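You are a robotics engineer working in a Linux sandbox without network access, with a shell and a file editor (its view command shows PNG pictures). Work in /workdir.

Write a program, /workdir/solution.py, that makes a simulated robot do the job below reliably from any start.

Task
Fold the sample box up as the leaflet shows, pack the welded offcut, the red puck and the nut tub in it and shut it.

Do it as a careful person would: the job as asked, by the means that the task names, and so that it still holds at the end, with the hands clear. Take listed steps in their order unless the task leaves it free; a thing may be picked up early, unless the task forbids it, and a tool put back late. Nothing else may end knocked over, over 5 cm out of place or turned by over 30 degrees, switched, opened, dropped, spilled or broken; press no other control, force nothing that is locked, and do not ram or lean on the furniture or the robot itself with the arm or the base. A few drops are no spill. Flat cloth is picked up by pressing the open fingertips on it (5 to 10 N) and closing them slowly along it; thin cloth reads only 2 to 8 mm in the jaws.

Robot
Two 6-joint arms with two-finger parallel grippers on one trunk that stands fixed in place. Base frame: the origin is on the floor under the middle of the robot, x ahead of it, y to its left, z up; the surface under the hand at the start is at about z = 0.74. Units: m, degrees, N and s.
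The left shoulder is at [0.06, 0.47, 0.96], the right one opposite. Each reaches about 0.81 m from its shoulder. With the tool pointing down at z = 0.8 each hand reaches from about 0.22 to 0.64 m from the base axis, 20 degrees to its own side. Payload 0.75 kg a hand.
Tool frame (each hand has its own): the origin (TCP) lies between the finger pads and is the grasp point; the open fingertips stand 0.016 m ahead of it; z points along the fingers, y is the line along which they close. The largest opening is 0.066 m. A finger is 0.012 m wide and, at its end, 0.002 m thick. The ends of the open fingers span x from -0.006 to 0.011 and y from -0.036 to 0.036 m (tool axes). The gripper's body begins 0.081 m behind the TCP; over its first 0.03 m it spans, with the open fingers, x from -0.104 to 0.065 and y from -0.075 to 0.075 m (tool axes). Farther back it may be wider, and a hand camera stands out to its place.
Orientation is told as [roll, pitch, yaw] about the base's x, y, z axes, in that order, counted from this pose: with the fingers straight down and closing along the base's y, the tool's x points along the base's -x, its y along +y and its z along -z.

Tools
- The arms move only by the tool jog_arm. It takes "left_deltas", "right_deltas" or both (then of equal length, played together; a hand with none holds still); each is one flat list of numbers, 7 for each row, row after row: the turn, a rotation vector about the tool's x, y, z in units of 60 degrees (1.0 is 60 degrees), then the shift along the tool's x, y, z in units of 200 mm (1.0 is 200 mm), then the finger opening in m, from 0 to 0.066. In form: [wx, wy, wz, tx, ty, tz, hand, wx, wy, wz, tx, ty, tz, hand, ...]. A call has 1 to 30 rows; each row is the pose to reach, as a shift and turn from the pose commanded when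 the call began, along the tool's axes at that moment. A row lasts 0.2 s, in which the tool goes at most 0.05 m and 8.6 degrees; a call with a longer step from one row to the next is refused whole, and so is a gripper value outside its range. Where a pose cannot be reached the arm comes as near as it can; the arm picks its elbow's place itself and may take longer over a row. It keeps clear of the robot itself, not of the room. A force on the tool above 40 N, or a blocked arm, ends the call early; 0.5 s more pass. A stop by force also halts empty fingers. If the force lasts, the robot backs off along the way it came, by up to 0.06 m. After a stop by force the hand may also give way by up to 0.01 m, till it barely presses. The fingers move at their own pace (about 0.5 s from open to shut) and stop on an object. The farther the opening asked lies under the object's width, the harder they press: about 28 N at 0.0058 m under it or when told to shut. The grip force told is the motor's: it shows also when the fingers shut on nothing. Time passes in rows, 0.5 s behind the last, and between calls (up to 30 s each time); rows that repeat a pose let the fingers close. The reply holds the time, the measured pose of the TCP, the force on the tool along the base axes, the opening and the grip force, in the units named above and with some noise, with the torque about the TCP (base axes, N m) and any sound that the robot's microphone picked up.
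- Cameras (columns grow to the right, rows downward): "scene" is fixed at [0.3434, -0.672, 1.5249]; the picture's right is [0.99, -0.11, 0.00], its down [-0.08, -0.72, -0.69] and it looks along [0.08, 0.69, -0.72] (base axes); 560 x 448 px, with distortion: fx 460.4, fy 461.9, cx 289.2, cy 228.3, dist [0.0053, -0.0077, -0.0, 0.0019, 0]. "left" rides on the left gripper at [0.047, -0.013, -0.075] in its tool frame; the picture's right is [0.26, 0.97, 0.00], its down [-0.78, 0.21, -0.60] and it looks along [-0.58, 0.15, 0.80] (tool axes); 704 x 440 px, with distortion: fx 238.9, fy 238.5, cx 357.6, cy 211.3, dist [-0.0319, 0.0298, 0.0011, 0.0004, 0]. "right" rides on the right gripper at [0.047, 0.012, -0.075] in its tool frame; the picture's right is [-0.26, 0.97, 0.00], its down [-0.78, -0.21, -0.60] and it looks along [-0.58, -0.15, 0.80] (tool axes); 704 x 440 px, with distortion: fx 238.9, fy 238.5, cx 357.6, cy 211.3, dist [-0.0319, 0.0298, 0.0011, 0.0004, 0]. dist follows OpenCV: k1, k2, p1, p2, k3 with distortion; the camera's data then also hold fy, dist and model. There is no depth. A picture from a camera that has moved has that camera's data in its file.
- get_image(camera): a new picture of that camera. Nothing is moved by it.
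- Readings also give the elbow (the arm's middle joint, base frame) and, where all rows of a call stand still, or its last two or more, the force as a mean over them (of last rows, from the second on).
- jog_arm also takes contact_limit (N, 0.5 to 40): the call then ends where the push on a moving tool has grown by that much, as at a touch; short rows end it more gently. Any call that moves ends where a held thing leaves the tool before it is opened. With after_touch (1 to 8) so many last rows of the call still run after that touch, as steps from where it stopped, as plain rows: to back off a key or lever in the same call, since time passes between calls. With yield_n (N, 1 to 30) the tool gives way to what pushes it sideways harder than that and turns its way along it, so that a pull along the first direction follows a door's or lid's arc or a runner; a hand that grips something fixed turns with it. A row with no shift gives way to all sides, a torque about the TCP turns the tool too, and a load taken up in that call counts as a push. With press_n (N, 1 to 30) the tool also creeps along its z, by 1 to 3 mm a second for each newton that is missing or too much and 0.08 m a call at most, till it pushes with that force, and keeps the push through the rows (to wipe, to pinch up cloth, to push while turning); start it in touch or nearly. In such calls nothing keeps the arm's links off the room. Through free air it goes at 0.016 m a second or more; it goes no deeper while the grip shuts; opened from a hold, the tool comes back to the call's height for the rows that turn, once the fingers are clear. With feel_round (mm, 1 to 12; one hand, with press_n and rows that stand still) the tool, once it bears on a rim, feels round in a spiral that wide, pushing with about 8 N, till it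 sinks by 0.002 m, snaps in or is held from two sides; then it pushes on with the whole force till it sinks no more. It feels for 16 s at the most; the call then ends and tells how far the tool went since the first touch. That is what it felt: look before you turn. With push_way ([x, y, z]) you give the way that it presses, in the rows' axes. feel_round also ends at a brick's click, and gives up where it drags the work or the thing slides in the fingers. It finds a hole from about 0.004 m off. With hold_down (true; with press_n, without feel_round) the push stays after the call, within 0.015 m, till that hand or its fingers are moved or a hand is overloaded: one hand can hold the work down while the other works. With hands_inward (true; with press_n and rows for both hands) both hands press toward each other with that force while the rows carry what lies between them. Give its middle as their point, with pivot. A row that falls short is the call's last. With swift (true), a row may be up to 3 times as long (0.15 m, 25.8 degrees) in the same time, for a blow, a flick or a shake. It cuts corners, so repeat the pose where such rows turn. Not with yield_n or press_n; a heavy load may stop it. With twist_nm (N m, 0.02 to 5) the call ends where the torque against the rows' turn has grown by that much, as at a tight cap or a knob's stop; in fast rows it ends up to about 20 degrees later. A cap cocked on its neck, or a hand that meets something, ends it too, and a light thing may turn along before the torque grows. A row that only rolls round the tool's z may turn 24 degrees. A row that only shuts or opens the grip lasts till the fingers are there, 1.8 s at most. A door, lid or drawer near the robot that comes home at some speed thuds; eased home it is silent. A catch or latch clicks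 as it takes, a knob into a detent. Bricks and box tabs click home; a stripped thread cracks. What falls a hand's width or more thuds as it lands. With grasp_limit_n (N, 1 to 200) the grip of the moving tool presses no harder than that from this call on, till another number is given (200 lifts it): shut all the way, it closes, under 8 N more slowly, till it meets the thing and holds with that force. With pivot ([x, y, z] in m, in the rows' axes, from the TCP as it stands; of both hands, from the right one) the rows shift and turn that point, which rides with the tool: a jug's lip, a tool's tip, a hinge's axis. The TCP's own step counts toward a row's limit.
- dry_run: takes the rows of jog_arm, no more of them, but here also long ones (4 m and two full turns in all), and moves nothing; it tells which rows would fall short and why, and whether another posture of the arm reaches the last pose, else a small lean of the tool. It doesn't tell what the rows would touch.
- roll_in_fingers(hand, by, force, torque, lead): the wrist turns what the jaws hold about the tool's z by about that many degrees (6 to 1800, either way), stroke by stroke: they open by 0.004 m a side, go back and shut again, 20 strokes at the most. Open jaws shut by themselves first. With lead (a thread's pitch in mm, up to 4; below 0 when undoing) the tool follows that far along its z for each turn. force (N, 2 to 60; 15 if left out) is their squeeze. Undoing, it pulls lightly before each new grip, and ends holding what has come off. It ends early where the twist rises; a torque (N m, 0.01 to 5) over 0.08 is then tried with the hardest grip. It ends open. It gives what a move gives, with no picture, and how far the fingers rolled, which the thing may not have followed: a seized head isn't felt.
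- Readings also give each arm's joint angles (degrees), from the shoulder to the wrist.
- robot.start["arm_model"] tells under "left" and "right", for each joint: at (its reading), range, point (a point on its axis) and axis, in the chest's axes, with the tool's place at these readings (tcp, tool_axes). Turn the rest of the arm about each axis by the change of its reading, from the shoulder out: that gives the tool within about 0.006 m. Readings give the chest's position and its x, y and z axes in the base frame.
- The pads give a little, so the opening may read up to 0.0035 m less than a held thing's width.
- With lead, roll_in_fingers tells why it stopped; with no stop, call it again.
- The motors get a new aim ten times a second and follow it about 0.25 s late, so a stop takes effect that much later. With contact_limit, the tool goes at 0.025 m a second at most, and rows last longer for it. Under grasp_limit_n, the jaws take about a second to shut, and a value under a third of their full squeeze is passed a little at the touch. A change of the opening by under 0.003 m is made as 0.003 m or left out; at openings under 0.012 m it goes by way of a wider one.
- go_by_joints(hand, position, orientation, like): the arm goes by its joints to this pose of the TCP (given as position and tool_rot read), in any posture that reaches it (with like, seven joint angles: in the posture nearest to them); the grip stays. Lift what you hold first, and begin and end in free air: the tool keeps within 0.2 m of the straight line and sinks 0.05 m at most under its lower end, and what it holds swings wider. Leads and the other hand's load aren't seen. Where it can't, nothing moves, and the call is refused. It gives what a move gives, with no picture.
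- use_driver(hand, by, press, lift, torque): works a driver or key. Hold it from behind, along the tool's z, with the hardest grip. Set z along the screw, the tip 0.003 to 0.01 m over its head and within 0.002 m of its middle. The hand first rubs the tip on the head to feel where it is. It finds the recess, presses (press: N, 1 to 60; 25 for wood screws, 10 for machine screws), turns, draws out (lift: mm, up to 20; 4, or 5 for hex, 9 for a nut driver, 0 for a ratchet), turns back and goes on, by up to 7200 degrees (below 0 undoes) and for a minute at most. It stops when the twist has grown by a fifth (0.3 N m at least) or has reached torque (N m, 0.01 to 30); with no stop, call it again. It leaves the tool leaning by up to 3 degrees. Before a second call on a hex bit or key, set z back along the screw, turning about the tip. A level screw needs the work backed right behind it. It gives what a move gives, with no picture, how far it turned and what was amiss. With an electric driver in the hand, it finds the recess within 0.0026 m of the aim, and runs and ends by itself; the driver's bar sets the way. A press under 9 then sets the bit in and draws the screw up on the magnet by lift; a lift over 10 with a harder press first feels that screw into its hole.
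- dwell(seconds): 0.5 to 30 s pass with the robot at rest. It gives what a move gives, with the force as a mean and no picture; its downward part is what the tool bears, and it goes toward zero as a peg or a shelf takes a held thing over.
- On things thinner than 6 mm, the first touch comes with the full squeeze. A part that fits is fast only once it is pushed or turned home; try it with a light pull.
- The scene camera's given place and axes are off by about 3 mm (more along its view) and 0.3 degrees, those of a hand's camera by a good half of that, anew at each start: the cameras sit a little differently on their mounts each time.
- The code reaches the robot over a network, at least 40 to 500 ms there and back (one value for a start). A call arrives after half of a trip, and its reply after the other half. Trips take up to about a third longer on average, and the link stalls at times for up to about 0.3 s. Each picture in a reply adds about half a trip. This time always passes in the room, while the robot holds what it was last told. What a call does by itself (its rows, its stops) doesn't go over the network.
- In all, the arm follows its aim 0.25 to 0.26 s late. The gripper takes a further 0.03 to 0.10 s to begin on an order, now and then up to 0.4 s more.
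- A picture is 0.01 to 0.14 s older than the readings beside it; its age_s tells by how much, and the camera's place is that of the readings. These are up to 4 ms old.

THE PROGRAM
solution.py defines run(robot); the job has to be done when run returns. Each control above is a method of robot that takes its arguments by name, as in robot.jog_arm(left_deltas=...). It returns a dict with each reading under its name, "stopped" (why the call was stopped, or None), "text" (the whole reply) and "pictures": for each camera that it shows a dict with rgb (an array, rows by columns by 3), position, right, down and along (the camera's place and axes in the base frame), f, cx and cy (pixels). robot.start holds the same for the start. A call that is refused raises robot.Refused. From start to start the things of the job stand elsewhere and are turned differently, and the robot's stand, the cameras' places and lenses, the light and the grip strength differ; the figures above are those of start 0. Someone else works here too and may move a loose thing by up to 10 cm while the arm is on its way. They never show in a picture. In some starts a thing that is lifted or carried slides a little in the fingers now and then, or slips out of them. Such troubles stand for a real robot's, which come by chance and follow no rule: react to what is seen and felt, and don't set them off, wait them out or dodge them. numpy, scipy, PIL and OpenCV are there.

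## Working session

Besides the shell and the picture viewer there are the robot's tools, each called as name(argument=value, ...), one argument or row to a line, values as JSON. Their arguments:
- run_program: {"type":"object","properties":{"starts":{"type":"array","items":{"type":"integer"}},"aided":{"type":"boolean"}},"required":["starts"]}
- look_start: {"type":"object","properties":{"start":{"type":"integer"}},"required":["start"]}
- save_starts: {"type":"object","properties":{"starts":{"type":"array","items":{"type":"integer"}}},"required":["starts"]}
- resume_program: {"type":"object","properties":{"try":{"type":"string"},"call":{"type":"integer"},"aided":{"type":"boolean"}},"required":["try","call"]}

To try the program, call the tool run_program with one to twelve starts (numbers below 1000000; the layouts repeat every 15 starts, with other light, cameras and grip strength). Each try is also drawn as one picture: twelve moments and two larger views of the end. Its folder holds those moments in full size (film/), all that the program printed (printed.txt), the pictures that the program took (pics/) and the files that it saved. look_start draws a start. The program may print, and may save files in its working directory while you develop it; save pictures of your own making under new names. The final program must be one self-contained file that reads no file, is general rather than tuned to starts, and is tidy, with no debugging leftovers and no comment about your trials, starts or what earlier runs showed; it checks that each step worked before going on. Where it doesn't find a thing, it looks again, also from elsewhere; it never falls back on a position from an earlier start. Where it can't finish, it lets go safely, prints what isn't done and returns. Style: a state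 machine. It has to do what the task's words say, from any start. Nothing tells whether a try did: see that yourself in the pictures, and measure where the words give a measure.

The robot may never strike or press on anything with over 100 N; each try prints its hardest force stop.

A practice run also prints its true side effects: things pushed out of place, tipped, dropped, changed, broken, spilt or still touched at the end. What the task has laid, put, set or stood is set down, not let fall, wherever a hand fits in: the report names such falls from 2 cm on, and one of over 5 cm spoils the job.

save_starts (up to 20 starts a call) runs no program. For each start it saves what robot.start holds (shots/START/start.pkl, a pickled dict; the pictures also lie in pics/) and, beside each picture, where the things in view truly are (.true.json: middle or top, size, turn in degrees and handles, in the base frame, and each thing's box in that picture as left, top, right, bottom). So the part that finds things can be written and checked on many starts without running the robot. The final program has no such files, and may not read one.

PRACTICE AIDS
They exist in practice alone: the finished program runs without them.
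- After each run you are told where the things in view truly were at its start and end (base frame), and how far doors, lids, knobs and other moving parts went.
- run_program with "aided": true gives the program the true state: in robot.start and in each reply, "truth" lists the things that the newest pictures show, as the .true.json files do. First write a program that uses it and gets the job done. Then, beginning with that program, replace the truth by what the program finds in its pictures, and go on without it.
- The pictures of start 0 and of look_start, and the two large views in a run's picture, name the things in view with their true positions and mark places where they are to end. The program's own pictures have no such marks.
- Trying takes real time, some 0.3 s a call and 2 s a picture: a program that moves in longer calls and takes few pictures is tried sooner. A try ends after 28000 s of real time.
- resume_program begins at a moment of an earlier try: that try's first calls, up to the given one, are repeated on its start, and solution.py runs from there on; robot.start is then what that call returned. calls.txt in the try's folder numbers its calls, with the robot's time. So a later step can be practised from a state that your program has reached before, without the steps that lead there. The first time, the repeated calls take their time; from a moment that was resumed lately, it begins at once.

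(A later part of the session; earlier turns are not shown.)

```bash
cd /workdir/dev; cat core.py
```

```text
import contextlib
import itertools

import cv2
import numpy as np
from scipy.ndimage import map_coordinates
from scipy.optimize import least_squares
from scipy.spatial.distance import cdist
from scipy.spatial.transform import Rotation

# Lengths are in millimetres, angles in degrees and forces in newtons throughout.

HANDS = ('left', 'right')
X, Y, Z = np.eye(3)
TABLE = 740.0


def other(hand):
    return 'left' if hand == 'right' else 'right'


def vec(*v):
    return np.array(v, float)


def unit(v):
    return np.asarray(v, float) / np.linalg.norm(v)


def rot(v):
    """Rotation matrix of a rotation vector."""
    return cv2.Rodrigues(np.radians(np.asarray(v, float)))[0]


def rotvec(R):
    return Rotation.from_matrix(R).as_rotvec(degrees=True)


def sin(a):
    return np.sin(np.radians(a))


def cos(a):
    return np.cos(np.radians(a))


def atan2(y, x):
    return np.degrees(np.arctan2(y, x))


def acos(c):
    return np.degrees(np.arccos(np.clip(c, -1, 1)))


def wrap(a):
    return (a + 180) % 360 - 180


def orthonormal(M):
    u, _, vt = np.linalg.svd(np.asarray(M, float))
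    return u @ vt


def frame(z, y):
    """Tool axes with the fingers along z, closing as nearly along y as can be."""
    z = unit(z)
    y = unit(y - z * (z @ y))
    return np.c_[np.cross(y, z), y, z]


# ---------------------------------------------------------------- arm kinematics

SHOULDER = {'left': vec(60, 470, 960), 'right': vec(60, -470, 960)}
JOINT_SIGN = {'left': -1.0, 'right': 1.0}
UPPER_ARM, ELBOW_BEND, FOREARM, WRIST_TO_TCP = np.hypot(300, 60), atan2(60, 300), 300.0, 199.7
FLANGE = np.array([[0, 0, 1.0], [0, 1, 0], [-1, 0, 0]])
FINGERS_DOWN = np.diag([-1.0, 1.0, -1.0])
JOINT_RANGE = np.array([[-175, 175], [-104, 70], [2, 178], [-175, 175], [-105, 126], [-175, 175]])
EASY_RANGE = np.array([[-160, 160], [-96, 66], [6, 170], [-125, 125], [8, 118], [-145, 145]])
DEGREE_WORTH = vec(2, 1.5, 1.5, 2, 2, 2)                             # what a degree to a joint's limit counts in mm of room
JOINT_STIFFNESS = 1000 * np.radians(vec(48, 280, 280, 78, 40, 10))   # N mm a degree


def forward(hand, q):
    """TCP, tool axes, and the Jacobian (shift and turn of the TCP for a degree of each joint)."""
    s = JOINT_SIGN[hand]
    waist = rot(Z * s * q[0])
    elbow = SHOULDER[hand] + waist @ rot(Y * (q[1] + ELBOW_BEND)) @ Z * UPPER_ARM
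    forearm = waist @ rot(Y * (q[1] + q[2] - 90))
    wrist = elbow + forearm @ X * FOREARM
    rolled = forearm @ rot(X * s * q[3])
    R = rolled @ rot(Y * q[4]) @ rot(X * s * q[5]) @ FLANGE
    p = wrist + WRIST_TO_TCP * R[:, 2]
    axes = np.array([s * Z, waist @ Y, waist @ Y, s * forearm @ X, rolled @ Y, s * R[:, 2]])
    arms = p - np.array([SHOULDER[hand], SHOULDER[hand], elbow, wrist, wrist, wrist])
    return p, R, np.r_[np.radians(np.cross(axes, arms)).T, axes.T]


def inverse(hand, p, R, near=None):
    s = JOINT_SIGN[hand]
    w = p - WRIST_TO_TCP * R[:, 2] - SHOULDER[hand]
    d = np.linalg.norm(w)
    waist = atan2(w[1], w[0])
    shoulder = atan2(np.hypot(w[0], w[1]), w[2]) - ELBOW_BEND \
        - acos((UPPER_ARM ** 2 + d * d - FOREARM ** 2) / (2 * UPPER_ARM * d))
    elbow = acos((d * d - UPPER_ARM ** 2 - FOREARM ** 2) / (2 * UPPER_ARM * FOREARM)) + ELBOW_BEND
    M = (rot(Z * waist) @ rot(Y * (shoulder + elbow - 90))).T @ R @ FLANGE.T
    q = vec(s * waist, shoulder, elbow, s * atan2(M[1, 0], -M[2, 0]), acos(M[0, 0]), s * atan2(M[0, 1], M[0, 2]))
    flipped = np.r_[q[:3], wrap(q[3] + 180), -q[4], wrap(q[5] + 180)]
    return flipped if near is not None and abs(flipped - near).sum() < abs(q - near).sum() else q


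def stretch(hand, p, R):
    """Distance from the shoulder to the wrist."""
    return np.linalg.norm(p - WRIST_TO_TCP * R[:, 2] - SHOULDER[hand])


def servo_lag(q):
    """How far each joint rests from its command: a sag, and half the width of its friction band."""
    reach = UPPER_ARM * sin(q[1] + ELBOW_BEND) + FOREARM * sin(q[1] + q[2])
    lowering, raising = 0.22, 1.65 + (reach - 380) * 0.005
    return vec(0, (raising + lowering) / 2, 0.42, 0, 0.1, 0), vec(0.08, (raising - lowering) / 2, 0.55, 0.2, 0.25, 0.15)


# ---------------------------------------------------------------- the box

CARD = 3.0


class Panel:
    """A piece of the blank. Box axes: from the middle of the base, y toward the lid, z up from the table."""

    def __init__(self, parent, pivot, axis, outline):
        self.parent, self.axis = parent, np.asarray(axis, float)
        self.pivot = vec(*pivot, CARD / 2)
        self.outline = np.array(outline, float)


def whole(half):
    return half + [(-x, y) for x, y in half[::-1]]


def lay_out_blank():
    panels = {
        'base': Panel(None, (0, 0), Z, whole([(84, -59.2), (84, 59)])),
        'front': Panel('base', (0, -59.2), -X, whole([(84, -59.2), (85.5, -64), (85.5, -96.4)])),
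        'top': Panel('front', (0, -96.4), -X, whole([(81.2, -96.4), (81.2, -103.1)])),
        'inner': Panel('top', (0, -103.1), -X, whole([(81.2, -103.1), (78.4, -138), (63, -138), (61.6, -141),
                                                      (30, -141), (28.6, -138)])),
        'back': Panel('base', (0, 59), X, whole([(84, 59), (84, 96)])),
        'lid': Panel('back', (0, 96), X, whole([(79.7, 96), (79.7, 204)])),
        'flap': Panel('lid', (0, 204), X, whole([(74.5, 204), (63.3, 232.7)])),
    }
    for s in (1, -1):
        def mirrored(points):
            return [(s * x, y) for x, y in points]
        panels['side', s] = Panel('base', (84 * s, 0), -s * Y, mirrored([(84, -56.2), (120.9, -56.2), (120.9, 56.2), (84, 56.2)]))
        panels['front ear', s] = Panel(('side', s), (0, -55.7), -X, mirrored([(87, -56.2), (87, -103), (109, -103), (119, -83), (119, -56.2)]))
        panels['back ear', s] = Panel(('side', s), (0, 55.7), X, mirrored([(87, 56.2), (87, 100.1), (109, 100.1), (119, 80.2), (119, 56.2)]))
        panels['wing', s] = Panel('lid', (79.5 * s, 0), -s * Y, mirrored([(79.7, 197.5), (108.4, 186.5), (108.4, 134.6), (102.8, 122.9), (96.9, 113.7),
                                                                          (91.2, 107.7), (85.2, 103.8), (79.7, 102.7)]))
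    return panels


PANELS = lay_out_blank()
NAMES = list(PANELS)
HINGES = NAMES[1:]


def chain(name):
    return [] if name == 'base' else chain(PANELS[name].parent) + [name]


MOVED_BY = {name: [number for number, panel in enumerate(NAMES) if name in chain(panel)] for name in HINGES}


def place_panels(angles, origin=np.zeros(3), axes=np.eye(3)):
    """Rotation and shift that take each panel from the flat blank to its place."""
    placed = {'base': (axes, origin)}
    for name in HINGES:
        panel = PANELS[name]
        R, t = placed[panel.parent]
        turn = rot(panel.axis * angles.get(name, 0.0))
        placed[name] = (R @ turn, t + R @ (panel.pivot - turn @ panel.pivot))
    return placed


def inside(outline, points):
    a, b = outline, np.roll(outline, -1, 0)
    x, y = points[:, :1], points[:, 1:2]
    crossing = a[:, 0] + (y - a[:, 1]) * (b[:, 0] - a[:, 0]) / (b[:, 1] - a[:, 1] + 1e-12)
    return (((a[:, 1] > y) != (b[:, 1] > y)) & (x < crossing)).sum(1) % 2 == 1


def sample_edges(step=4.0):
    """Points along the panels' edges: panel number, place on the blank, and outward normal."""
    rows = []
    for number, panel in enumerate(PANELS.values()):
        for a, b in zip(panel.outline, np.roll(panel.outline, -1, 0)):
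            length = np.linalg.norm(b - a)
            if length < 8:
                continue
            normal = vec(b[1] - a[1], a[0] - b[0]) / length
            if inside(panel.outline, ((a + b) / 2 + normal)[None])[0]:
                normal = -normal
            for share in np.linspace(2.5 / length, 1 - 2.5 / length, max(2, int(length / step))):
                rows.append((number, *(a + (b - a) * share), CARD / 2, *normal, 0))
    rows = np.array(rows)
    return rows[:, 0].astype(int), rows[:, 1:4], rows[:, 4:7]


EDGE_PANEL, EDGE_POINT, EDGE_NORMAL = sample_edges()


def cast(placed, eye, targets):
    """For each ray from the eye to a target and each panel: at what share of the way the ray meets it (inf if never)."""
    hits = np.full((len(targets), len(NAMES)), np.inf)
    for number, name in enumerate(NAMES):
        R, t = placed[name]
        start = (eye - t) @ R
        ways = (targets - eye) @ R
        for level in (CARD, 0.0) if start[2] < CARD / 2 else (0.0, CARD):
            share = (level - start[2]) / (ways[:, 2] + 1e-12)
            met = (share > 0) & inside(PANELS[name].outline, start[:2] + share[:, None] * ways[:, :2])
            hits[met, number] = share[met]
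    return hits


# ---------------------------------------------------------------- cameras

MOUNT = {
    'left': (vec(47, -12.5, -75), orthonormal([[0.2574, -0.7752, -0.5769], [0.9663, 0.2064, 0.1537], [0, -0.597, 0.8022]])),
    'right': (vec(47, 12.5, -75), orthonormal([[-0.2554, -0.7753, -0.5777], [0.9668, -0.2052, -0.152], [0, -0.5973, 0.802]])),
}
TIP = vec(3.5, 0, 16.4)   # middle of the closed fingertips, in tool axes


class View:
    """A picture, with the lens and the place of its camera; for a hand's camera, also the hand and its joints' readings."""

    def __init__(self, picture, hand=None, q=None):
        self.rgb, self.hand, self.q = np.asarray(picture['rgb'], np.float32), hand, q
        self.eye = 1000 * np.array(picture['position'], float)
        self.axes = orthonormal(np.array([picture['right'], picture['down'], picture['along']]).T)
        self.told = self.eye, self.axes
        self.K = np.array([[picture['f'], 0, picture['cx']], [0, picture.get('fy', picture['f']), picture['cy']], [0, 0, 1.0]])
        self.dist = np.array(picture.get('dist', np.zeros(5)), float)

    def project(self, points):
        c = (points - self.eye) @ self.axes
        depth = np.maximum(c[..., 2], 0.1)
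        x, y = c[..., 0] / depth, c[..., 1] / depth
        k1, k2, p1, p2, k3 = self.dist
        r2 = np.minimum(x * x + y * y, 6)
        gain = 1 + r2 * (k1 + r2 * (k2 + r2 * k3))
        u = x * gain + 2 * p1 * x * y + p2 * (r2 + 2 * x * x)
        v = y * gain + p1 * (r2 + 2 * y * y) + 2 * p2 * x * y
        return np.stack([self.K[0, 0] * u + self.K[0, 2], self.K[1, 1] * v + self.K[1, 2]], -1)

    def rays(self, pixels):
        flat = cv2.undistortPointsIter(np.asarray(pixels, float).reshape(-1, 1, 2), self.K, self.dist, None, None, (3, 30, 1e-9))
        return np.c_[flat.reshape(-1, 2), np.ones(len(flat))] @ self.axes.T

    def on_level(self, pixels, z):
        rays = self.rays(pixels)
        return self.eye + rays * ((z - self.eye[2]) / rays[:, 2])[:, None]

    def colours(self, pixels):
        at = [pixels[..., 1], pixels[..., 0]]
        return np.stack([map_coordinates(self.rgb[..., k], at, order=1) for k in range(3)], -1)

    def normals(self, points, along, outward):
        """Pixels of points on edges, and the edges' outward normals in the picture."""
        pixels = self.project(points)
        tangent = self.project(points + 0.1 * along) - pixels
        normal = np.c_[tangent[:, 1], -tangent[:, 0]] / (np.linalg.norm(tangent, axis=1)[:, None] + 1e-9)
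        return pixels, normal * np.sign(((self.project(points + 0.1 * outward) - pixels) * normal).sum(1))[:, None]

    def find_steps(self, pixels, normals, reach, accept):
        """How far along each normal the nearest strong step in colour lies that `accept` allows (nan if none)."""
        half = 5
        offsets = np.arange(-np.ceil(reach.max()) - half / 2, np.ceil(reach.max()) + half / 2 + 0.1, 0.5)
        across = np.c_[normals[:, 1], -normals[:, 0]][:, None]
        line = pixels[:, None] + offsets[None, :, None] * normals[:, None]
        colour = sum(self.colours(line + k * across) for k in (-1, 0, 1)) / 3
        within, beyond = colour[:, :-2 * half], colour[:, 2 * half:]
        middle = offsets[half:-half]
        strength = np.linalg.norm(colour[:, half + 2:2 - half] - colour[:, half - 2:-half - 2], axis=-1)
        peak = np.zeros(strength.shape, bool)
        peak[:, 1:-1] = (strength[:, 1:-1] >= strength[:, :-2]) & (strength[:, 1:-1] >= strength[:, 2:])
        allowed = peak & accept(within, beyond) & (abs(middle) <= reach[:, None]) & (strength > 7)
        score = np.where(allowed, np.minimum(strength, 40) * (1.3 - abs(middle) / reach[:, None]), 0)
        best, rows = np.clip(score.argmax(1), 1, len(middle) - 2), np.arange(len(pixels))
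        a, b, c = (strength[rows, best + k] for k in (-1, 0, 1))
        found = middle[best] + 0.25 * (a - c) / np.minimum(a - 2 * b + c, -1e-6)
        return np.where(score.max(1) > 0, found, np.nan)


def is_dark(c):
    return c.max(-1) < 62


def is_card(c):
    r, g, b = c[..., 0], c[..., 1], c[..., 2]
    return (r > 1.05 * g) & (r < 1.5 * g) & (b < 0.9 * g) & (b > 0.45 * g) & (r > 55)


def is_green(c):
    return (c[..., 1] > 1.17 * c[..., 0]) & (c[..., 1] > c[..., 2]) & (c[..., 1] > 30)


def is_gripper(c):
    return is_dark(c) & ~is_green(c) & ~is_card(c)


def finger_lines(opening):
    """Points, directions and outward sides of the edges that the hand's camera sees of its fingers."""
    rows = []
    for s in (1, -1):
        gap = opening / 2
        rows += [(x, s * gap, 16.5, *X, *Z) for x in np.linspace(0, 7, 8)]
        rows += [(-1.35 - 0.359 * d, s * (gap + 0.098 * d), 16.56 - d, 0.359, -0.098 * s, 1, *-X) for d in np.linspace(3, 42, 14)]
        rows += [(8.23 + 0.213 * d, s * (gap + 2.76 + 0.395 * d), 16.56 - d, 0.213, 0.395 * s, -1, *X) for d in np.linspace(3, 25, 12)]
    rows = np.array(rows)
    return rows[:, :3], rows[:, 3:6], rows[:, 6:]


def calibrate_mount(hand, picture, opening):
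    """Where the camera sits on the hand, told by the outline of the open fingers."""
    view = View(picture)
    points, along, outward = finger_lines(opening)

    def seat(x):
        view.eye, view.axes = MOUNT[hand][0] + x[:3], rot(x[3:]) @ MOUNT[hand][1]

    x = np.zeros(6)
    for reach, scale in ((11, 3), (4, 1), (2, 0.3)):
        seat(x)
        pixels, normals = view.normals(points, along, outward)
        steps = view.find_steps(pixels, normals, np.full(len(points), reach),
                                lambda a, b: (a.max(-1) < 80) & (b.max(-1) > a.max(-1) + 25))
        seen = np.isfinite(steps)

        def misfit(x):
            seat(x)
            return np.r_[(((view.project(points) - pixels) * normals).sum(1) - steps)[seen], 0.2 * x[:3], 3 * x[3:]]
        x = least_squares(misfit, x, loss='soft_l1', f_scale=scale).x
    seat(x)
    return view.eye, view.axes


# ---------------------------------------------------------------- what is known of the box and the arms

POSE, PLACE, ANGLES = slice(0, 6), [0, 1, 5], slice(6, 6 + len(HINGES))
ARM = {'left': slice(21, 30), 'right': slice(30, 39)}
SCENE, JITTER, STATE_SIZE = slice(39, 45), slice(45, 51), 51
SLOT = {name: ANGLES.start + k for k, name in enumerate(HINGES)}


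class Belief:
    """Gaussian estimate of the box's pose, its hinge angles, the arms' joint offsets and the scene camera's seat."""
< truncated lines 362-489 >
...bers of the edge points that fit,
        and of those that were looked for where nothing hides them."""
        self.reset(JITTER, 0, [0.4, 0.4, 0.4, 0.06, 0.06, 0.06])
        prior, information = self.x.copy(), np.linalg.inv(self.cov)
        for limit, tolerance in ((30, 6), (18, 3), (10, 1.5), (5, 0.8), (3, 0.5), (2, 0.4)):
            index, pixels, normals, change, on_card = self.edges(view, self.seat(view))
            if len(index) < 8:
                self.x = prior
                return np.zeros(0, int), np.zeros(0, int)
            reach = np.clip(3 * np.sqrt(((change @ self.cov) * change).sum(1)), 2, limit)
            steps = view.find_steps(pixels, normals, reach, lambda a, b: is_card(a) & np.where(
                on_card[:, None], is_card(b), ~is_card(b) & (is_green(b) | ~is_dark(b))))
            seen = np.isfinite(steps)
            H, steps, noise = change[seen], steps[seen], np.where(on_card[seen], 2.5, 1.0) * (0.6 + tolerance)
            update = np.zeros(STATE_SIZE)
            for easing in (3, 1.5, 1, 1):
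                weight = 1 / (1 + ((steps - H @ update) / (tolerance * easing)) ** 2) / noise ** 2
                total = information + H.T @ (weight[:, None] * H)
                update = np.linalg.solve(total, H.T @ (weight * steps) + information @ (prior - self.x))
            self.x += update
        self.cov = np.linalg.inv(total)
        self.seat(view)
        seen[seen] = abs(steps - H @ update) < 1
        hidden = is_gripper(view.colours(pixels - 2.5 * normals)) | is_gripper(view.colours(pixels + 2.5 * normals))
        return EDGE_PANEL[index[seen]], EDGE_PANEL[index[seen | ~(hidden | on_card)]]

    def support(self, views, name, angle):
        """How well some views bear out that a crease stands near an angle."""
        trial = self.copy()
        trial.expect(name, angle, 7)
        counts = [[np.isin(panels, MOVED_BY[name]).sum() for panels in trial.absorb(view)] for view in views]
        fitting, sought = np.sum(counts, 0)
        return fitting / (sought + 8)

    def guess(self, views, name, angles):
        self.expect(name, max(angles, key=lambda angle: self.support(views, name, angle)), 7)


# ---------------------------------------------------------------- moving the arms

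OPEN = 66.0
MOST_LEAD = vec(3, 0.7, 0.7, 1.5, 1.5, 1)


class Trouble(Exception):
    """A move or a step did not go as planned."""


class Aim:
    """What a hand is to do: its TCP, tool axes, finger opening, and the force it puts on what it touches."""

    def __init__(self, p, R, opening, push=(0, 0, 0)):
        self.p, self.R, self.opening, self.push = np.asarray(p, float), R, opening, np.asarray(push, float)

    @staticmethod
    def tip(point, R, opening, finger=0, push=(0, 0, 0)):
        """With the end of one finger (+1 or -1), or the middle between both (0), at a point."""
        return Aim(point - R @ (TIP + Y * finger * opening / 2), R, opening, push)

    def fingertip(self, finger=0):
        return self.p + self.R @ (TIP + Y * finger * self.opening / 2)

    def but(self, shift=(0, 0, 0), opening=None, push=None):
        return Aim(self.p + shift, self.R, self.opening if opening is None else opening, self.push if push is None else push)

    def lowest_tip(self):
        slope = self.R[2, 1] * self.opening
        return self.fingertip(-np.sign(slope) * (abs(slope) > 0.5))

    def toward(self, goal, share):
        def mix(a, b):
            return a + (b - a) * share
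        return Aim(mix(self.p, goal.p), self.R @ rot(share * rotvec(self.R.T @ goal.R)),
                   mix(self.opening, goal.opening), mix(self.push, goal.push))


class Arm:
    def __init__(self, hand, reply):
        self.hand = hand
        self.read(reply)
        self.wanted = self.q.copy()                    # joint readings aimed at
        self.sent = self.q - servo_lag(self.q)[0]      # joint angles of the last command
        self.way = np.zeros(6)                         # which way each joint last went
        self.aimed_opening, self.push = min(self.opening, OPEN), np.zeros(3)
        self.resting = self.q.copy()                   # `wanted`, without the part that makes the push
        self.lead = np.zeros(6)                        # added to the command to overcome a load

    def read(self, reply):
        hand = self.hand
        R = Rotation.from_euler('xyz', reply[hand + '_tool_rot'], degrees=True).as_matrix() @ FINGERS_DOWN
        self.q = inverse(hand, 1000 * np.array(reply[hand + '_position']), R, np.delete(reply[hand + '_joint angles'], 2))
        self.opening, self.grip = 1000 * reply[hand + '_opening'], reply[hand + '_grasp_force']
        self.force = np.array(reply[hand + '_force'])

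    def command(self, belief, aim):
        """The joint angles and the opening to command for an aim, led so as to make up for the joints' sag and friction."""
        self.resting = q = belief.joints(self.hand, aim.p, aim.R, self.resting)
        q = q + forward(self.hand, q)[2][:3].T @ aim.push / np.radians(1) / JOINT_STIFFNESS
        self.way = np.clip(self.way + (q - self.wanted) / 0.15, -1, 1)
        sag, band = servo_lag(q)
        self.wanted, self.sent = q, q + self.lead - sag + band * self.way * max(0, 1 - np.linalg.norm(aim.push) / 14)
        self.aimed_opening, self.push = aim.opening, aim.push
        return np.r_[self.sent, aim.opening]

    def settle(self):
        """In free air the readings tell where the command really lies."""
        sag, band = servo_lag(self.q)
        middle = self.q - sag
        self.sent = np.where(abs(self.way) > 0.99, middle + band * self.way,
                             np.clip(self.sent, middle - 1.3 * band, middle + 1.3 * band))
        self.wanted = self.q.copy()

    def lean_in(self, gain=0.9):
        """Lead the command by what a load has held the joints back."""
        self.lead = np.clip(self.lead + gain * (self.resting - self.q), -MOST_LEAD, MOST_LEAD)

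    def halt(self):
        self.sent, self.wanted, self.resting = self.q.copy(), self.q.copy(), self.q.copy()
        self.way, self.push, self.lead = np.zeros(6), np.zeros(3), np.zeros(6)


def way_between(hand, a, b, step, turn):
    """How many rows a hand needs from one aim to another, and its aim at each share of the way.
    Where the forearm has to roll far, the tool turns as the joints take it."""
    first, last = inverse(hand, a.p, a.R), inverse(hand, b.p, b.R)
    angle = np.linalg.norm(rotvec(a.R.T @ b.R))

    def aim_at(share):
        aim = a.toward(b, share)
        if max(abs(last - first)[[3, 5]]) > 40:
            aim.R = forward(hand, first + (last - first) * share)[1] if share < 1 else b.R
        return aim if share == 1 else within_reach(hand, aim)
    return max(np.linalg.norm(b.p - a.p) / step, angle / turn, abs(last - first).max() / 12, np.linalg.norm(b.push - a.push) / 4), aim_at


def rows_needed(hand, a, b):
    """How many rows jog_arm needs from one command to another."""
    (p, R, _), (next_p, next_R, _) = forward(hand, a[:6]), forward(hand, b[:6])
    return max(np.linalg.norm(next_p - p) / 44, np.linalg.norm(rotvec(R.T @ next_R)) / 7.8, abs(b - a)[:6].max() / 16)


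def jog_rows(hand, commands):
    """The rows that take a hand from the first of some commands through the others."""
    start, axes, _ = forward(hand, commands[0][:6])
    rows = []
    for command in commands[1:]:
        p, R, _ = forward(hand, command[:6])
        rows += [*rotvec(axes.T @ R) / 60, *(p - start) @ axes / 200, np.clip(command[6], 0, OPEN) / 1000]
    return [float(value) for value in rows]


def shares(count):
    count = max(1, int(np.ceil(count - 1e-6)))
    return np.arange(1, count + 1) / count


class Body:
    """The robot: moves its hands to aims given in true places, and keeps the belief up to date with its pictures."""

    def __init__(self, robot):
        self.robot = robot
        self.arms = {hand: Arm(hand, robot.start) for hand in HANDS}
        self.belief = Belief()
        self.clicks = 0

    def call(self, control, **arguments):
        reply = getattr(self.robot, control)(**arguments)
        self.clicks += str(reply.get('heard')).count('click')
        if 'left_position' in reply:
            for arm in self.arms.values():
                arm.read(reply)
        return reply

    def aim(self, hand):
        arm = self.arms[hand]
        return Aim(*self.belief.tool(hand, arm.resting)[:2], arm.aimed_opening, arm.push)

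    def actual(self, hand):
        arm = self.arms[hand]
        return Aim(*self.belief.tool(hand, arm.q)[:2], arm.opening)

    def move(self, paths, step=25.0, turn=6.0, stay=0, free=False, **options):
        """Take each hand through its list of aims (of equal length), at most `step` mm and `turn` degrees a row."""
        hands = list(paths)
        stations = list(zip(*([self.aim(hand), *paths[hand]] for hand in hands)))
        rows = []
        for before, after in zip(stations, stations[1:]):
            counts, ways = zip(*(way_between(hand, a, b, step, turn) for hand, a, b in zip(hands, before, after)))
            rows += [[way(share) for way in ways] for share in shares(max(counts))]
        for row in rows:
            for hand, aim in zip(hands, row):
                if not reachable(hand, aim):
                    raise Trouble(f'the {hand} hand cannot reach {aim.p.round()}')
        arms = [self.arms[hand] for hand in hands]
        commands = [np.array([np.r_[arm.sent, arm.aimed_opening] for arm in arms])]
        for arm in arms:
            arm.lead = arm.lead * (not free)
        for row in rows + rows[-1:] * stay:
            last, new = commands[-1], np.array([arm.command(self.belief, aim) for arm, aim in zip(arms, row)])
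            commands += [last + (new - last) * share for share in shares(max(map(rows_needed, hands, last, new)))]
        for first in range(0, len(commands) - 1, 30):
            batch = np.array(commands[first:first + 31])
            reply = self.jog({hand: jog_rows(hand, batch[:, k]) for k, hand in enumerate(hands)}, options)
        if free:
            for arm in arms:
                arm.settle()
        return reply

    def jog(self, rows, options):
        try:
            reply = self.call('jog_arm', **{hand + '_deltas': deltas for hand, deltas in rows.items()}, **options)
            halted, why = HANDS * bool(reply['stopped']), reply['stopped']
            if not why and any('out of reach' in key for key in reply):
                halted, why = list(rows), 'an arm fell short'
        except self.robot.Refused as refusal:
            halted, why = list(rows), str(refusal)
        for hand in halted:
            self.arms[hand].halt()
        if why:
            raise Trouble(why)
        return reply

    def miss(self, hand):
        return np.linalg.norm(self.actual(hand).p - self.aim(hand).p)

    def reach(self, goals, within=1.5, **options):
        """Move through free air, and correct until the hands are there."""
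        for _ in range(3):
            self.move({hand: [goal] for hand, goal in goals.items()}, free=True, **options)
            goals = {hand: goal for hand, goal in goals.items() if self.miss(hand) > within}
            if not goals:
                break

    def shove(self, paths, **options):
        """Move against a light load, and make up for how far the hands were held back."""
        self.move(paths, **options)
        for hand in paths:
            self.arms[hand].lean_in()

    def view(self, camera):
        picture = self.call('get_image', camera=camera)['pictures'][camera]
        view = View(picture, camera, self.arms[camera].q) if camera in HANDS else View(picture)
        self.belief.seat(view)
        return view


def within_reach(hand, aim):
    """The aim, drawn toward the shoulder if it lies too far from it."""
    excess = stretch(hand, aim.p, aim.R) - 594
    return aim.but(unit(SHOULDER[hand] - (aim.p - WRIST_TO_TCP * aim.R[:, 2])) * excess) if excess > 0 else aim


def reachable(hand, aim, margin=0.0):
    q = inverse(hand, aim.p, aim.R)
    return stretch(hand, aim.p, aim.R) < 600 - margin \
        and bool(((q > JOINT_RANGE[:, 0] + 2 + margin / 2) & (q < JOINT_RANGE[:, 1] - 2 - margin / 2)).all())


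# ---------------------------------------------------------------- room for the hands

FINGER_SPHERES = np.array([(x, s * y, z, r) for x, y, z, r in (
    (-1.5, 4.3, 4, 4), (6.5, 4.3, 4, 4), (-4.5, 7.7, -10, 6), (7.5, 7.7, -10, 6), (-8, 13, -30, 9.5), (8, 13, -30, 9.5), (0, 21, -57, 19))
    for s in (1, -1)])
BODY_SPHERES = np.array([(0, y, -97, 22) for y in (-55, -28, 0, 28, 55)]
                        + [(-84, 0, -104, 29), (-48, 0, -115, 24), (48, 0, -86, 24), (0, 0, -135, 36), (0, 0, -170, 36), (0, 0, -200, 40)], float)
HAND_SPHERES = np.r_[FINGER_SPHERES, BODY_SPHERES]
JAW_SIDE = np.r_[np.sign(FINGER_SPHERES[:, 1]), np.zeros(len(BODY_SPHERES))]
GAP_WORTH = np.where(HAND_SPHERES[:, 2] > -35, 4, 2)   # the fingers are placed more surely than the wrist


def hand_spheres(aim):
    """The gripper and wrist, without the last of the fingertips, as rows of centre and radius."""
    centres = HAND_SPHERES[:, :3] + np.outer(JAW_SIDE, Y) * aim.opening / 2
    return np.c_[aim.p + centres @ aim.R.T, HAND_SPHERES[:, 3]]


def gaps(spheres, others):
    return (cdist(spheres[:, :3], others[:, :3]) - others[:, 3]).min(1, initial=np.inf) - spheres[:, 3]


def gap_between(spheres, others):
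    return gaps(spheres, others).min()


def freedom(hand, aim, obstacles):
    """The least of the margins, in mm, that an aim leaves to the arm's limits, the table, the robot's plate and obstacles."""
    margin = 590 - stretch(hand, aim.p, aim.R)
    if margin <= 0:
        return margin
    q = inverse(hand, aim.p, aim.R)
    spheres = hand_spheres(aim)
    centres, radii = spheres[:, :3], spheres[:, 3]
    to_plate = np.hypot(np.maximum(centres[:, 0] - 177, 0), np.maximum(centres[:, 2] - 830, 0)) - radii
    return min(margin, (DEGREE_WORTH * np.minimum(q - EASY_RANGE[:, 0], EASY_RANGE[:, 1] - q)).min(), to_plate.min() - 18,
               3 * ((centres[:, 2] - radii)[12:].min() - TABLE - 6), (GAP_WORTH * gaps(spheres, obstacles)).min())


def tool_axes(across, lean=0.0, roll=0.0, flip=1):
    """Fingers that close along the level direction `across`, with the wrist first leaned along
    Z x across by `lean` and then rolled toward `across` by `roll`. Finger `flip` is on the side of `across`."""
    along = np.cross(Z, across)
    return rot(along * roll) @ frame(-Z * cos(lean) - along * sin(lean), flip * across)


def touch(point, R, opening, finger=0, push=(0, 0, 0), normal=Z):
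    """The aim that brings the foremost corner of a fingertip to a point of a surface with that normal."""
    corners = np.array([(x, y * s, 0) for x in (-4.8, 4.8) for y in (0, 2.6) for s in ([finger] if finger else [1, -1])]) @ R.T
    return Aim.tip(point - normal * (corners @ normal).min(), R, opening, finger, push)
```

```bash
cd /workdir/dev; sed -n 355,495p core.py
```

```text
ARM = {'left': slice(21, 30), 'right': slice(30, 39)}
SCENE, JITTER, STATE_SIZE = slice(39, 45), slice(45, 51), 51
SLOT = {name: ANGLES.start + k for k, name in enumerate(HINGES)}


class Belief:
    """Gaussian estimate of the box's pose, its hinge angles, the arms' joint offsets and the scene camera's seat."""

    def __init__(self):
        self.x = np.zeros(STATE_SIZE)
        self.x[2] = TABLE
        spread = np.full(STATE_SIZE, 0.02)
        spread[SCENE] = [4, 4, 4, 0.35, 0.35, 0.35]
        for hand in HANDS:
            spread[ARM[hand]] = [0.8, 0.8, 0.8, 2, 1.5, 2.5, 3, 3, 3]
        self.cov = np.diag(spread ** 2)
        self.mount = dict(MOUNT)

    def copy(self):
        twin = Belief()
        twin.adopt(self)
        return twin

    def adopt(self, source):
        self.x, self.cov, self.mount = source.x.copy(), source.cov.copy(), source.mount

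    def at(self, place):
        """A copy with the box lying at a place (x, y, heading)."""
        twin = self.copy()
        twin.x[PLACE] = place
        return twin

    def reset(self, index, value, spread):
        index = np.arange(STATE_SIZE)[index]
        self.x[index], self.cov[index], self.cov[:, index] = value, 0, 0
        self.cov[index, index] = np.square(spread)

    def loosen(self, shift, turn):
        """Allow for the box having slid on the table."""
        self.cov[PLACE, PLACE] += vec(shift, shift, turn) ** 2

    def doubt(self, spread, names=HINGES):
        """Allow for creases having given way."""
        slots = [SLOT[name] for name in names]
        self.cov[slots, slots] += spread ** 2

    def expect(self, name, angle, spread):
        self.reset(SLOT[name], angle, spread)

    def angle(self, name):
        return self.x[SLOT[name]]

    def way_to(self, place):
        return vec(*(place[:2] - self.x[:2]), wrap(place[2] - self.x[5]))

    @property
    def angles(self):
        return dict(zip(HINGES, self.x[ANGLES]))

    @property
    def origin(self):
        return self.x[:3].copy()

    @property
    def axes(self):
        return rot(vec(self.x[3], self.x[4], 0)) @ rot(Z * self.x[5])

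    def to_world(self, point):
        return self.origin + np.asarray(point, float) @ self.axes.T

    def to_box(self, point):
        return (point - self.origin) @ self.axes

    def placed(self):
        return place_panels(self.angles, self.origin, self.axes)

    def tool(self, hand, q):
        offsets = self.x[ARM[hand]]
        p, R, jacobian = forward(hand, q + offsets[:6])
        return p + offsets[6:], R, jacobian

    def joints(self, hand, p, R, near=None):
        offsets = self.x[ARM[hand]]
        return inverse(hand, p - offsets[6:], R, near) - offsets[:6]

    def seat(self, view):
        """Put the view's camera where the estimate has it. Returns how it shifts and turns with the state."""
        change = np.zeros((6, STATE_SIZE))
        if not view.hand:
            view.eye, view.axes = view.told[0] + self.x[SCENE][:3], rot(self.x[SCENE][3:]) @ view.told[1]
            change[:, SCENE] = np.eye(6)
            return change
        p, R, jacobian = self.tool(view.hand, view.q)
        arm = R @ self.mount[view.hand][0]
        view.eye, view.axes = p + arm + self.x[JITTER][:3], rot(self.x[JITTER][3:]) @ R @ self.mount[view.hand][1]
        jacobian[:3] += np.radians(np.cross(jacobian[3:].T, arm)).T
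        change[:, ARM[view.hand]] = np.c_[jacobian, np.eye(6)[:, :3]]
        change[:, JITTER] = np.eye(6)
        return change

    def edges(self, view, camera_change):
        """The box's edges that the view should show: pixels, normals, their change with the state, and whether card lies behind."""
        placed = self.placed()
        R = np.array([placed[name][0] for name in NAMES])[EDGE_PANEL]
        t = np.array([placed[name][1] for name in NAMES])[EDGE_PANEL]
        points = np.einsum('nij,nj->ni', R, EDGE_POINT) + t
        outward, up = np.einsum('nij,nj->ni', R, EDGE_NORMAL), R[:, :, 2]
        along = np.cross(up, outward)
        _, normals = view.normals(points, along, outward)
        lean = ((view.project(points + up) - view.project(points)) * normals).sum(1)
        points = points + up * np.sign(lean)[:, None] * CARD / 2
        pixels = view.project(points)
        gradient = np.stack([((view.project(points + 0.05 * e) - pixels) * normals).sum(1) / 0.05 for e in np.eye(3)], 1)
        scale = np.linalg.norm(gradient, axis=1) + 1e-9
        height, width = view.rgb.shape[:2]
        shown = (pixels.min(1) > 5) & (pixels[:, 0] < width - 6) & (pixels[:, 1] < height - 6) \
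            & ((points - view.eye) @ view.axes[:, 2] > 25)
        sideways = gradient / scale[:, None] ** 2
        distance = np.linalg.norm(points - view.eye, axis=1)
        shown &= (1 - cast(placed, view.eye, points + 0.5 * sideways).min(1)) * distance < 2.5
        behind = np.minimum(cast(placed, view.eye, points + 1.5 * sideways).min(1), cast(placed, view.eye, points + 4 * sideways).min(1))
        on_card = np.isfinite(behind)
        shown &= ~on_card | ((behind - 1) * distance > 5)

        def turning(pivot):
            return np.radians(np.cross(points - pivot, gradient))
        change = -np.c_[gradient, turning(view.eye)] @ camera_change
        change[:, POSE] += np.c_[gradient, turning(self.origin)]
        for name in HINGES:
            R, t = placed[name]
            change[:, SLOT[name]] = np.isin(EDGE_PANEL, MOVED_BY[name]) * (turning(R @ PANELS[name].pivot + t) @ (R @ PANELS[name].axis))
        return np.nonzero(shown)[0], pixels[shown], normals[shown], change[shown], on_card[shown]

    def absorb(self, view):
        """Fit the estimate to the edges in a view. Returns the panel numbers of the edge points that fit,
        and of those that were looked for where nothing hides them."""
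        self.reset(JITTER, 0, [0.4, 0.4, 0.4, 0.06, 0.06, 0.06])
        prior, information = self.x.copy(), np.linalg.inv(self.cov)
        for limit, tolerance in ((30, 6), (18, 3), (10, 1.5), (5, 0.8), (3, 0.5), (2, 0.4)):
            index, pixels, normals, change, on_card = self.edges(view, self.seat(view))
            if len(index) < 8:
```

```bash
cd /workdir/dev; cat sight.py
```

```text
from core import *

# ---------------------------------------------------------------- finding things by their outlines


def is_red(c):
    return (c[..., 0] > 1.9 * c[..., 1]) & (c[..., 0] > 1.7 * c[..., 2]) & (c[..., 0] > 45)


def is_yellow(c):
    return (c[..., 2] < 0.45 * c[..., 1]) & (c[..., 0] > 0.9 * c[..., 1]) & (c[..., 0] < 1.5 * c[..., 1]) & (c[..., 1] > 70)


def is_colourless(c):
    return ~(is_green(c) | is_card(c) | is_red(c) | is_yellow(c))


def morph(mask, operation, size):
    return cv2.morphologyEx(mask.astype(np.uint8), operation, cv2.getStructuringElement(cv2.MORPH_ELLIPSE, (size, size))) > 0


def blobs(mask, least):
    """The columns and rows of each connected part of a mask that has at least so many pixels, the largest first."""
    _, labels, stats, _ = cv2.connectedComponentsWithStats(mask.astype(np.uint8))
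    areas = stats[:, cv2.CC_STAT_AREA]
    return [np.argwhere(labels == number)[:, ::-1] for number in np.argsort(-areas) if number and areas[number] >= least]


def robot_pixels(view):
    """The dark parts of a picture that reach in from its border."""
    labels = cv2.connectedComponents(morph(is_gripper(view.rgb), cv2.MORPH_CLOSE, 3).astype(np.uint8))[1]
    return morph(np.isin(labels, np.setdiff1d(np.r_[labels[0], labels[-1], labels[:, 0], labels[:, -1]], 0)), cv2.MORPH_DILATE, 5)


def evidence(view, colour):
    """For each pixel: 1 where it has a colour, -1 where it has another, and 0 where the robot or a label may hide it."""
    smooth = cv2.blur(view.rgb, (3, 3))
    against = ~is_colourless(smooth) if colour in (is_red, is_yellow) else True
    return np.where(robot_pixels(view), 0, np.where(colour(smooth), 1, -1 * against)).astype(np.float32)


def posed(points, pose):
    return points @ rot(Z * pose[3]).T + pose[:3]


def silhouette(view, solids, pose):
    mask = np.zeros(view.rgb.shape[:2], np.uint8)
    for points in solids:
        corners = (16 * view.project(posed(points, pose))).clip(-1e5, 1e5).astype(np.int32)
        cv2.fillConvexPoly(mask, cv2.convexHull(corners), 1, shift=4)
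    return mask


def climb(score, x, steps, halvings):
    """Pattern search for the x with the highest score."""
    x = np.array(x, float)
    top = score(x)
    for halving in range(halvings):
        moves = np.r_[steps, -steps] / 2 ** halving
        for _ in range(12):
            scores = [score(x + move) for move in moves]
            if max(scores) <= top:
                break
            x, top = x + moves[np.argmax(scores)], max(scores)
    return x, top


def match(view, values, solids, starts, steps):
    """The pose (x, y, z, heading) at which some solids cover the evidence best, and how sure that is, up to 1."""
    def score(pose):
        mask = silhouette(view, solids, pose)
        return cv2.mean(values, mask)[0] * cv2.countNonZero(mask)
    pose, _ = max((climb(score, start, steps, 1) for start in starts), key=lambda found: found[1])
    pose, top = climb(score, pose, steps / 2, 3)
    mask = silhouette(view, solids, pose)
    area = cv2.countNonZero(mask) + 1
    rim = morph(mask, cv2.MORPH_DILATE, 2 * int(2 + np.sqrt(area) / 12) + 1) & ~morph(mask, cv2.MORPH_DILATE, 3)
    return pose, top / area - (values[rim] > 0).sum() / (rim.sum() + 1)


def in_work_area(point):
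    return 170 < point[0] < 740 and abs(point[1]) < 560


def seek_box(view, angles):
    """The pose that best explains the largest patch of card in a view, or None."""
    values = evidence(view, is_card)
    solids = [np.c_[PANELS[name].outline, np.full(len(PANELS[name].outline), CARD)] @ R.T + t
              for name, (R, t) in place_panels(angles).items()]
    middle = np.concatenate(solids).mean(0)
    for pixels in blobs(morph(values > 0, cv2.MORPH_OPEN, 3), 800):
        spot = view.on_level([pixels.mean(0)], TABLE + middle[2])[0]
        if in_work_area(spot):
            starts = [(*(spot - rot(Z * heading) @ middle)[:2], TABLE, heading) for heading in range(0, 360, 30)]
            return match(view, values, solids, starts, np.diag([16.0, 16, 0, 10])[[0, 1, 3]])[0]
    return None


def disc(radius, *levels):
    return np.array([(radius * cos(a), radius * sin(a), z) for a in range(0, 360, 15) for z in levels])


def block(*spans):
    return np.array(list(itertools.product(*spans)), float)


class Item:
    """A thing to pack. Its pose is the place of its foot and the heading of its length; the fingers take it by its width."""

    def __init__(self, name, colour, solids, sure):
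        self.name, self.colour, self.solids, self.sure = name, colour, solids, sure
        self.length, self.width, self.height = np.concatenate(solids).max(0) * [2, 2, 1]
        self.round = len(solids) == 1
        self.pose = None   # while it stands on the table
        self.seat = None   # its pose in the box's axes, once it is packed

    def fit(self, view, pose, values=None):
        """The pose near a given one at which a view shows the item, and how sure that is (1 is sure enough)."""
        starts = [pose + vec(0, 0, 0, turn) for turn in ((0,) if self.round else range(0, 180, 30))]
        steps = np.diag([4.0, 4, 0, 10])[[0, 1] if self.round else [0, 1, 3]]
        pose, quality = match(view, evidence(view, self.colour) if values is None else values, self.solids, starts, steps)
        return pose, quality / self.sure

    def seek(self, view, level):
        """The places in a view where the item may be, standing at a level, each with how sure that is."""
        values = evidence(view, self.colour)
        mask = values > 0 if self.round else morph(values > 0, cv2.MORPH_OPEN, 3)
        for pixels in blobs(morph(mask, cv2.MORPH_CLOSE, 5), 25)[:12]:
            pose = vec(*view.on_level([pixels.mean(0)], level + 0.7 * self.height)[0, :2], level, 0)
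            area = cv2.contourArea(cv2.convexHull(pixels.astype(np.int32)))
            around = view.colours(view.project(posed(disc(48, 0), pose)))
            if in_work_area(pose) and 0.35 < area / (silhouette(view, self.solids, pose).sum() + 1) < 2.5 \
                    and (self.round or (is_green(around) | is_card(around)).mean() > 0.6):
                yield self.fit(view, pose, values)

    def spheres(self, pose):
        centres = block((12 - self.length / 2, self.length / 2 - 12), (12 - self.width / 2, self.width / 2 - 12), (11, self.height - 11))
        return np.c_[posed(centres, pose), np.full(len(centres), 11.0 if self.round else 13.0)]


def things_to_pack():
    channel = [block((-25, 25), (-20, 20), (0, 3))] + [block((-25, 25), (17 * s, 20 * s), (0, 22)) for s in (1, -1)]
    return [Item('welded offcut', is_colourless, channel, 0.6),
            Item('red puck', is_red, [disc(20, 0, 20)], 0.4),
            Item('nut tub', is_yellow, [disc(21, 21, 26)], 0.2)]


class Table:
    """The outline of the table's top, and of the leaflet that stands on it, from some views."""

    def __init__(self, views):
        cells = np.stack(np.meshgrid(np.arange(150, 900, 5.0), np.arange(-750, 750, 5.0), TABLE, indexing='ij'), -1)[:, :, 0]
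        green, white = np.zeros((2, *cells.shape[:2]), bool)
        for view in views:
            colours = view.colours(view.project(cells)) * ((cells - view.eye) @ view.axes[:, 2] > 50)[..., None]
            green |= morph(is_green(colours), cv2.MORPH_OPEN, 3)
            white |= is_colourless(colours) & (colours.min(-1) > 110)

        def places(mask, least):
            columns, rows = np.concatenate([np.zeros((0, 2), int)] + blobs(mask, least)).T
            return cells[rows, columns]
        self.outline = cv2.convexHull(places(green, 300)[:, :2].astype(np.float32))
        taken = places(morph(morph(white & ~green, cv2.MORPH_CLOSE, 7), cv2.MORPH_OPEN, 7), 400)
        taken = np.array([cell[:2] for cell in taken if self.margin(cell) > 25] or [(900, 0)], np.float32)
        self.leaflet = cv2.convexHull(taken)
        corners = self.leaflet[:, 0]
        foot = [a + (b - a) * share for a, b in zip(corners, np.roll(corners, -1, 0)) for share in shares(np.linalg.norm(b - a) / 20)]
        self.obstacles = np.array([(x + 12 + 0.2 * z, y, TABLE + z, 16) for x, y in foot if x < 720 for z in range(8, 190, 28)]).reshape(-1, 4)

    def margin(self, point):
        """How far within the table's edge a point lies."""
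        return cv2.pointPolygonTest(self.outline, (float(point[0]), float(point[1])), True)

    def is_free(self, point, room=0):
        """Whether a point lies on the table, so far from its edge and from the leaflet."""
        return self.margin(point) > room and cv2.pointPolygonTest(self.leaflet, (float(point[0]), float(point[1])), True) < -room


class Eyes(Body):
    """Keeps track of where the box and the things to pack are."""

    def __init__(self, robot):
        super().__init__(robot)
        self.items, self.table = things_to_pack(), None
        self.belief.mount = {hand: calibrate_mount(hand, robot.start['pictures'][hand], OPEN) for hand in HANDS}

    def absorb(self, views, name=None, guesses=()):
        """Bring the belief up to date with some views; a crease's angle is sought from each of the guesses."""
        trials = []
        for doubt in (0, 1):
            trial = self.belief.copy()
            trial.loosen(12 * doubt, 4 * doubt)
            trial.doubt(5 * doubt)
            if name:
                trial.guess(views, name, guesses)
            fitting, sought = np.sum([[len(panels) for panels in trial.absorb(view)] for view in views], 0)
            trials.append(((fitting + 3) / (sought + 4) - 0.05 * doubt, trial))
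            if trials[-1][0] > 0.7:
                break
        share, trial = max(trials, key=lambda entry: entry[0])
        self.saw(views, trial, [entry[0] for entry in trials])  # dev
        if share < 0.45:
            raise Trouble('the box does not look as it should')
        self.belief.adopt(trial)
        for view in views:
            self.belief.seat(view)

    def look(self, *cameras):
        views = [self.view(camera) for camera in cameras]
        self.absorb(views)
        return views[0]

    def find_box(self, views):
        """Find the box anywhere in some views, with its creases about as they were. Returns whether it was found."""
        starts = [(self.belief.x[PLACE], views[0])]
        for view in views:
            pose = seek_box(view, self.belief.angles)
            if pose is not None:
                starts += [(pose[[0, 1, 3]], view), (vec(*posed(vec(0, 90, 0), pose)[:2], pose[3] + 180), view)]
        trials = []
        for place, first in starts:
            trial = self.belief.copy()
            trial.reset(PLACE, place, [20, 20, 6])
            counts = [[len(panels) for panels in trial.absorb(view)] for view in [first] + [view for view in views if view is not first]]
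            trials.append((*np.sum(counts, 0), trial))
        fitting, sought, trial = max(trials, key=lambda entry: entry[0])
        self.saw(views, trial, [fitting, sought])  # dev
        if fitting < 0.5 * sought + 30:
            return False
        self.belief.adopt(trial)
        for view in views:
            self.belief.seat(view)
        return True

    def find_creases(self, views):
        """Seek anew the angle of each crease whose panel the views do not show where it should be."""
        for name in HINGES:
            if self.belief.support(views, name, self.belief.angle(name)) < 0.55:
                self.belief.guess(views, name, [self.belief.angle(name), *range(0, 100, 16)])
        self.absorb(views)

    def find_items(self, views, items):
        """Find things on the table or in the box. Returns those that are not to be seen."""
        missing = []
        for item in sorted(items, key=lambda item: not item.round):
            others = [self.whereabouts(thing) for thing in self.items if thing is not item and thing.round and thing not in missing
                      and self.whereabouts(thing) is not None and not item.round]
            sightings = [(pose, sure) for view in views for pose, sure in item.seek(view, TABLE)
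                         if sure > 1 and self.table.is_free(pose) and all(np.linalg.norm((pose - place)[:2]) > 30 for place in others)]
            if not sightings:
                missing.append(item)
                continue
            votes = [sure + sum(more for place, more in sightings if np.linalg.norm((pose - place)[:2]) < 20) for pose, sure in sightings]
            self.note(item, sightings[np.argmax(votes)][0])
        return missing

    def note(self, item, pose):
        """Remember where an item stands: on the table, or in the box."""
        spot = self.belief.to_box(pose[:3])
        if abs(spot[0]) < 84 and abs(spot[1]) < 59:
            item.pose, item.seat = None, vec(*spot[:2], CARD, pose[3] - self.belief.x[5])
        else:
            item.pose, item.seat = vec(*pose[:2], TABLE, pose[3]), None

    def in_box(self, seat):
        return vec(*self.belief.to_world(seat[:3]), seat[3] + self.belief.x[5])

    def whereabouts(self, item):
        return item.pose if item.seat is None else self.in_box(item.seat)
```

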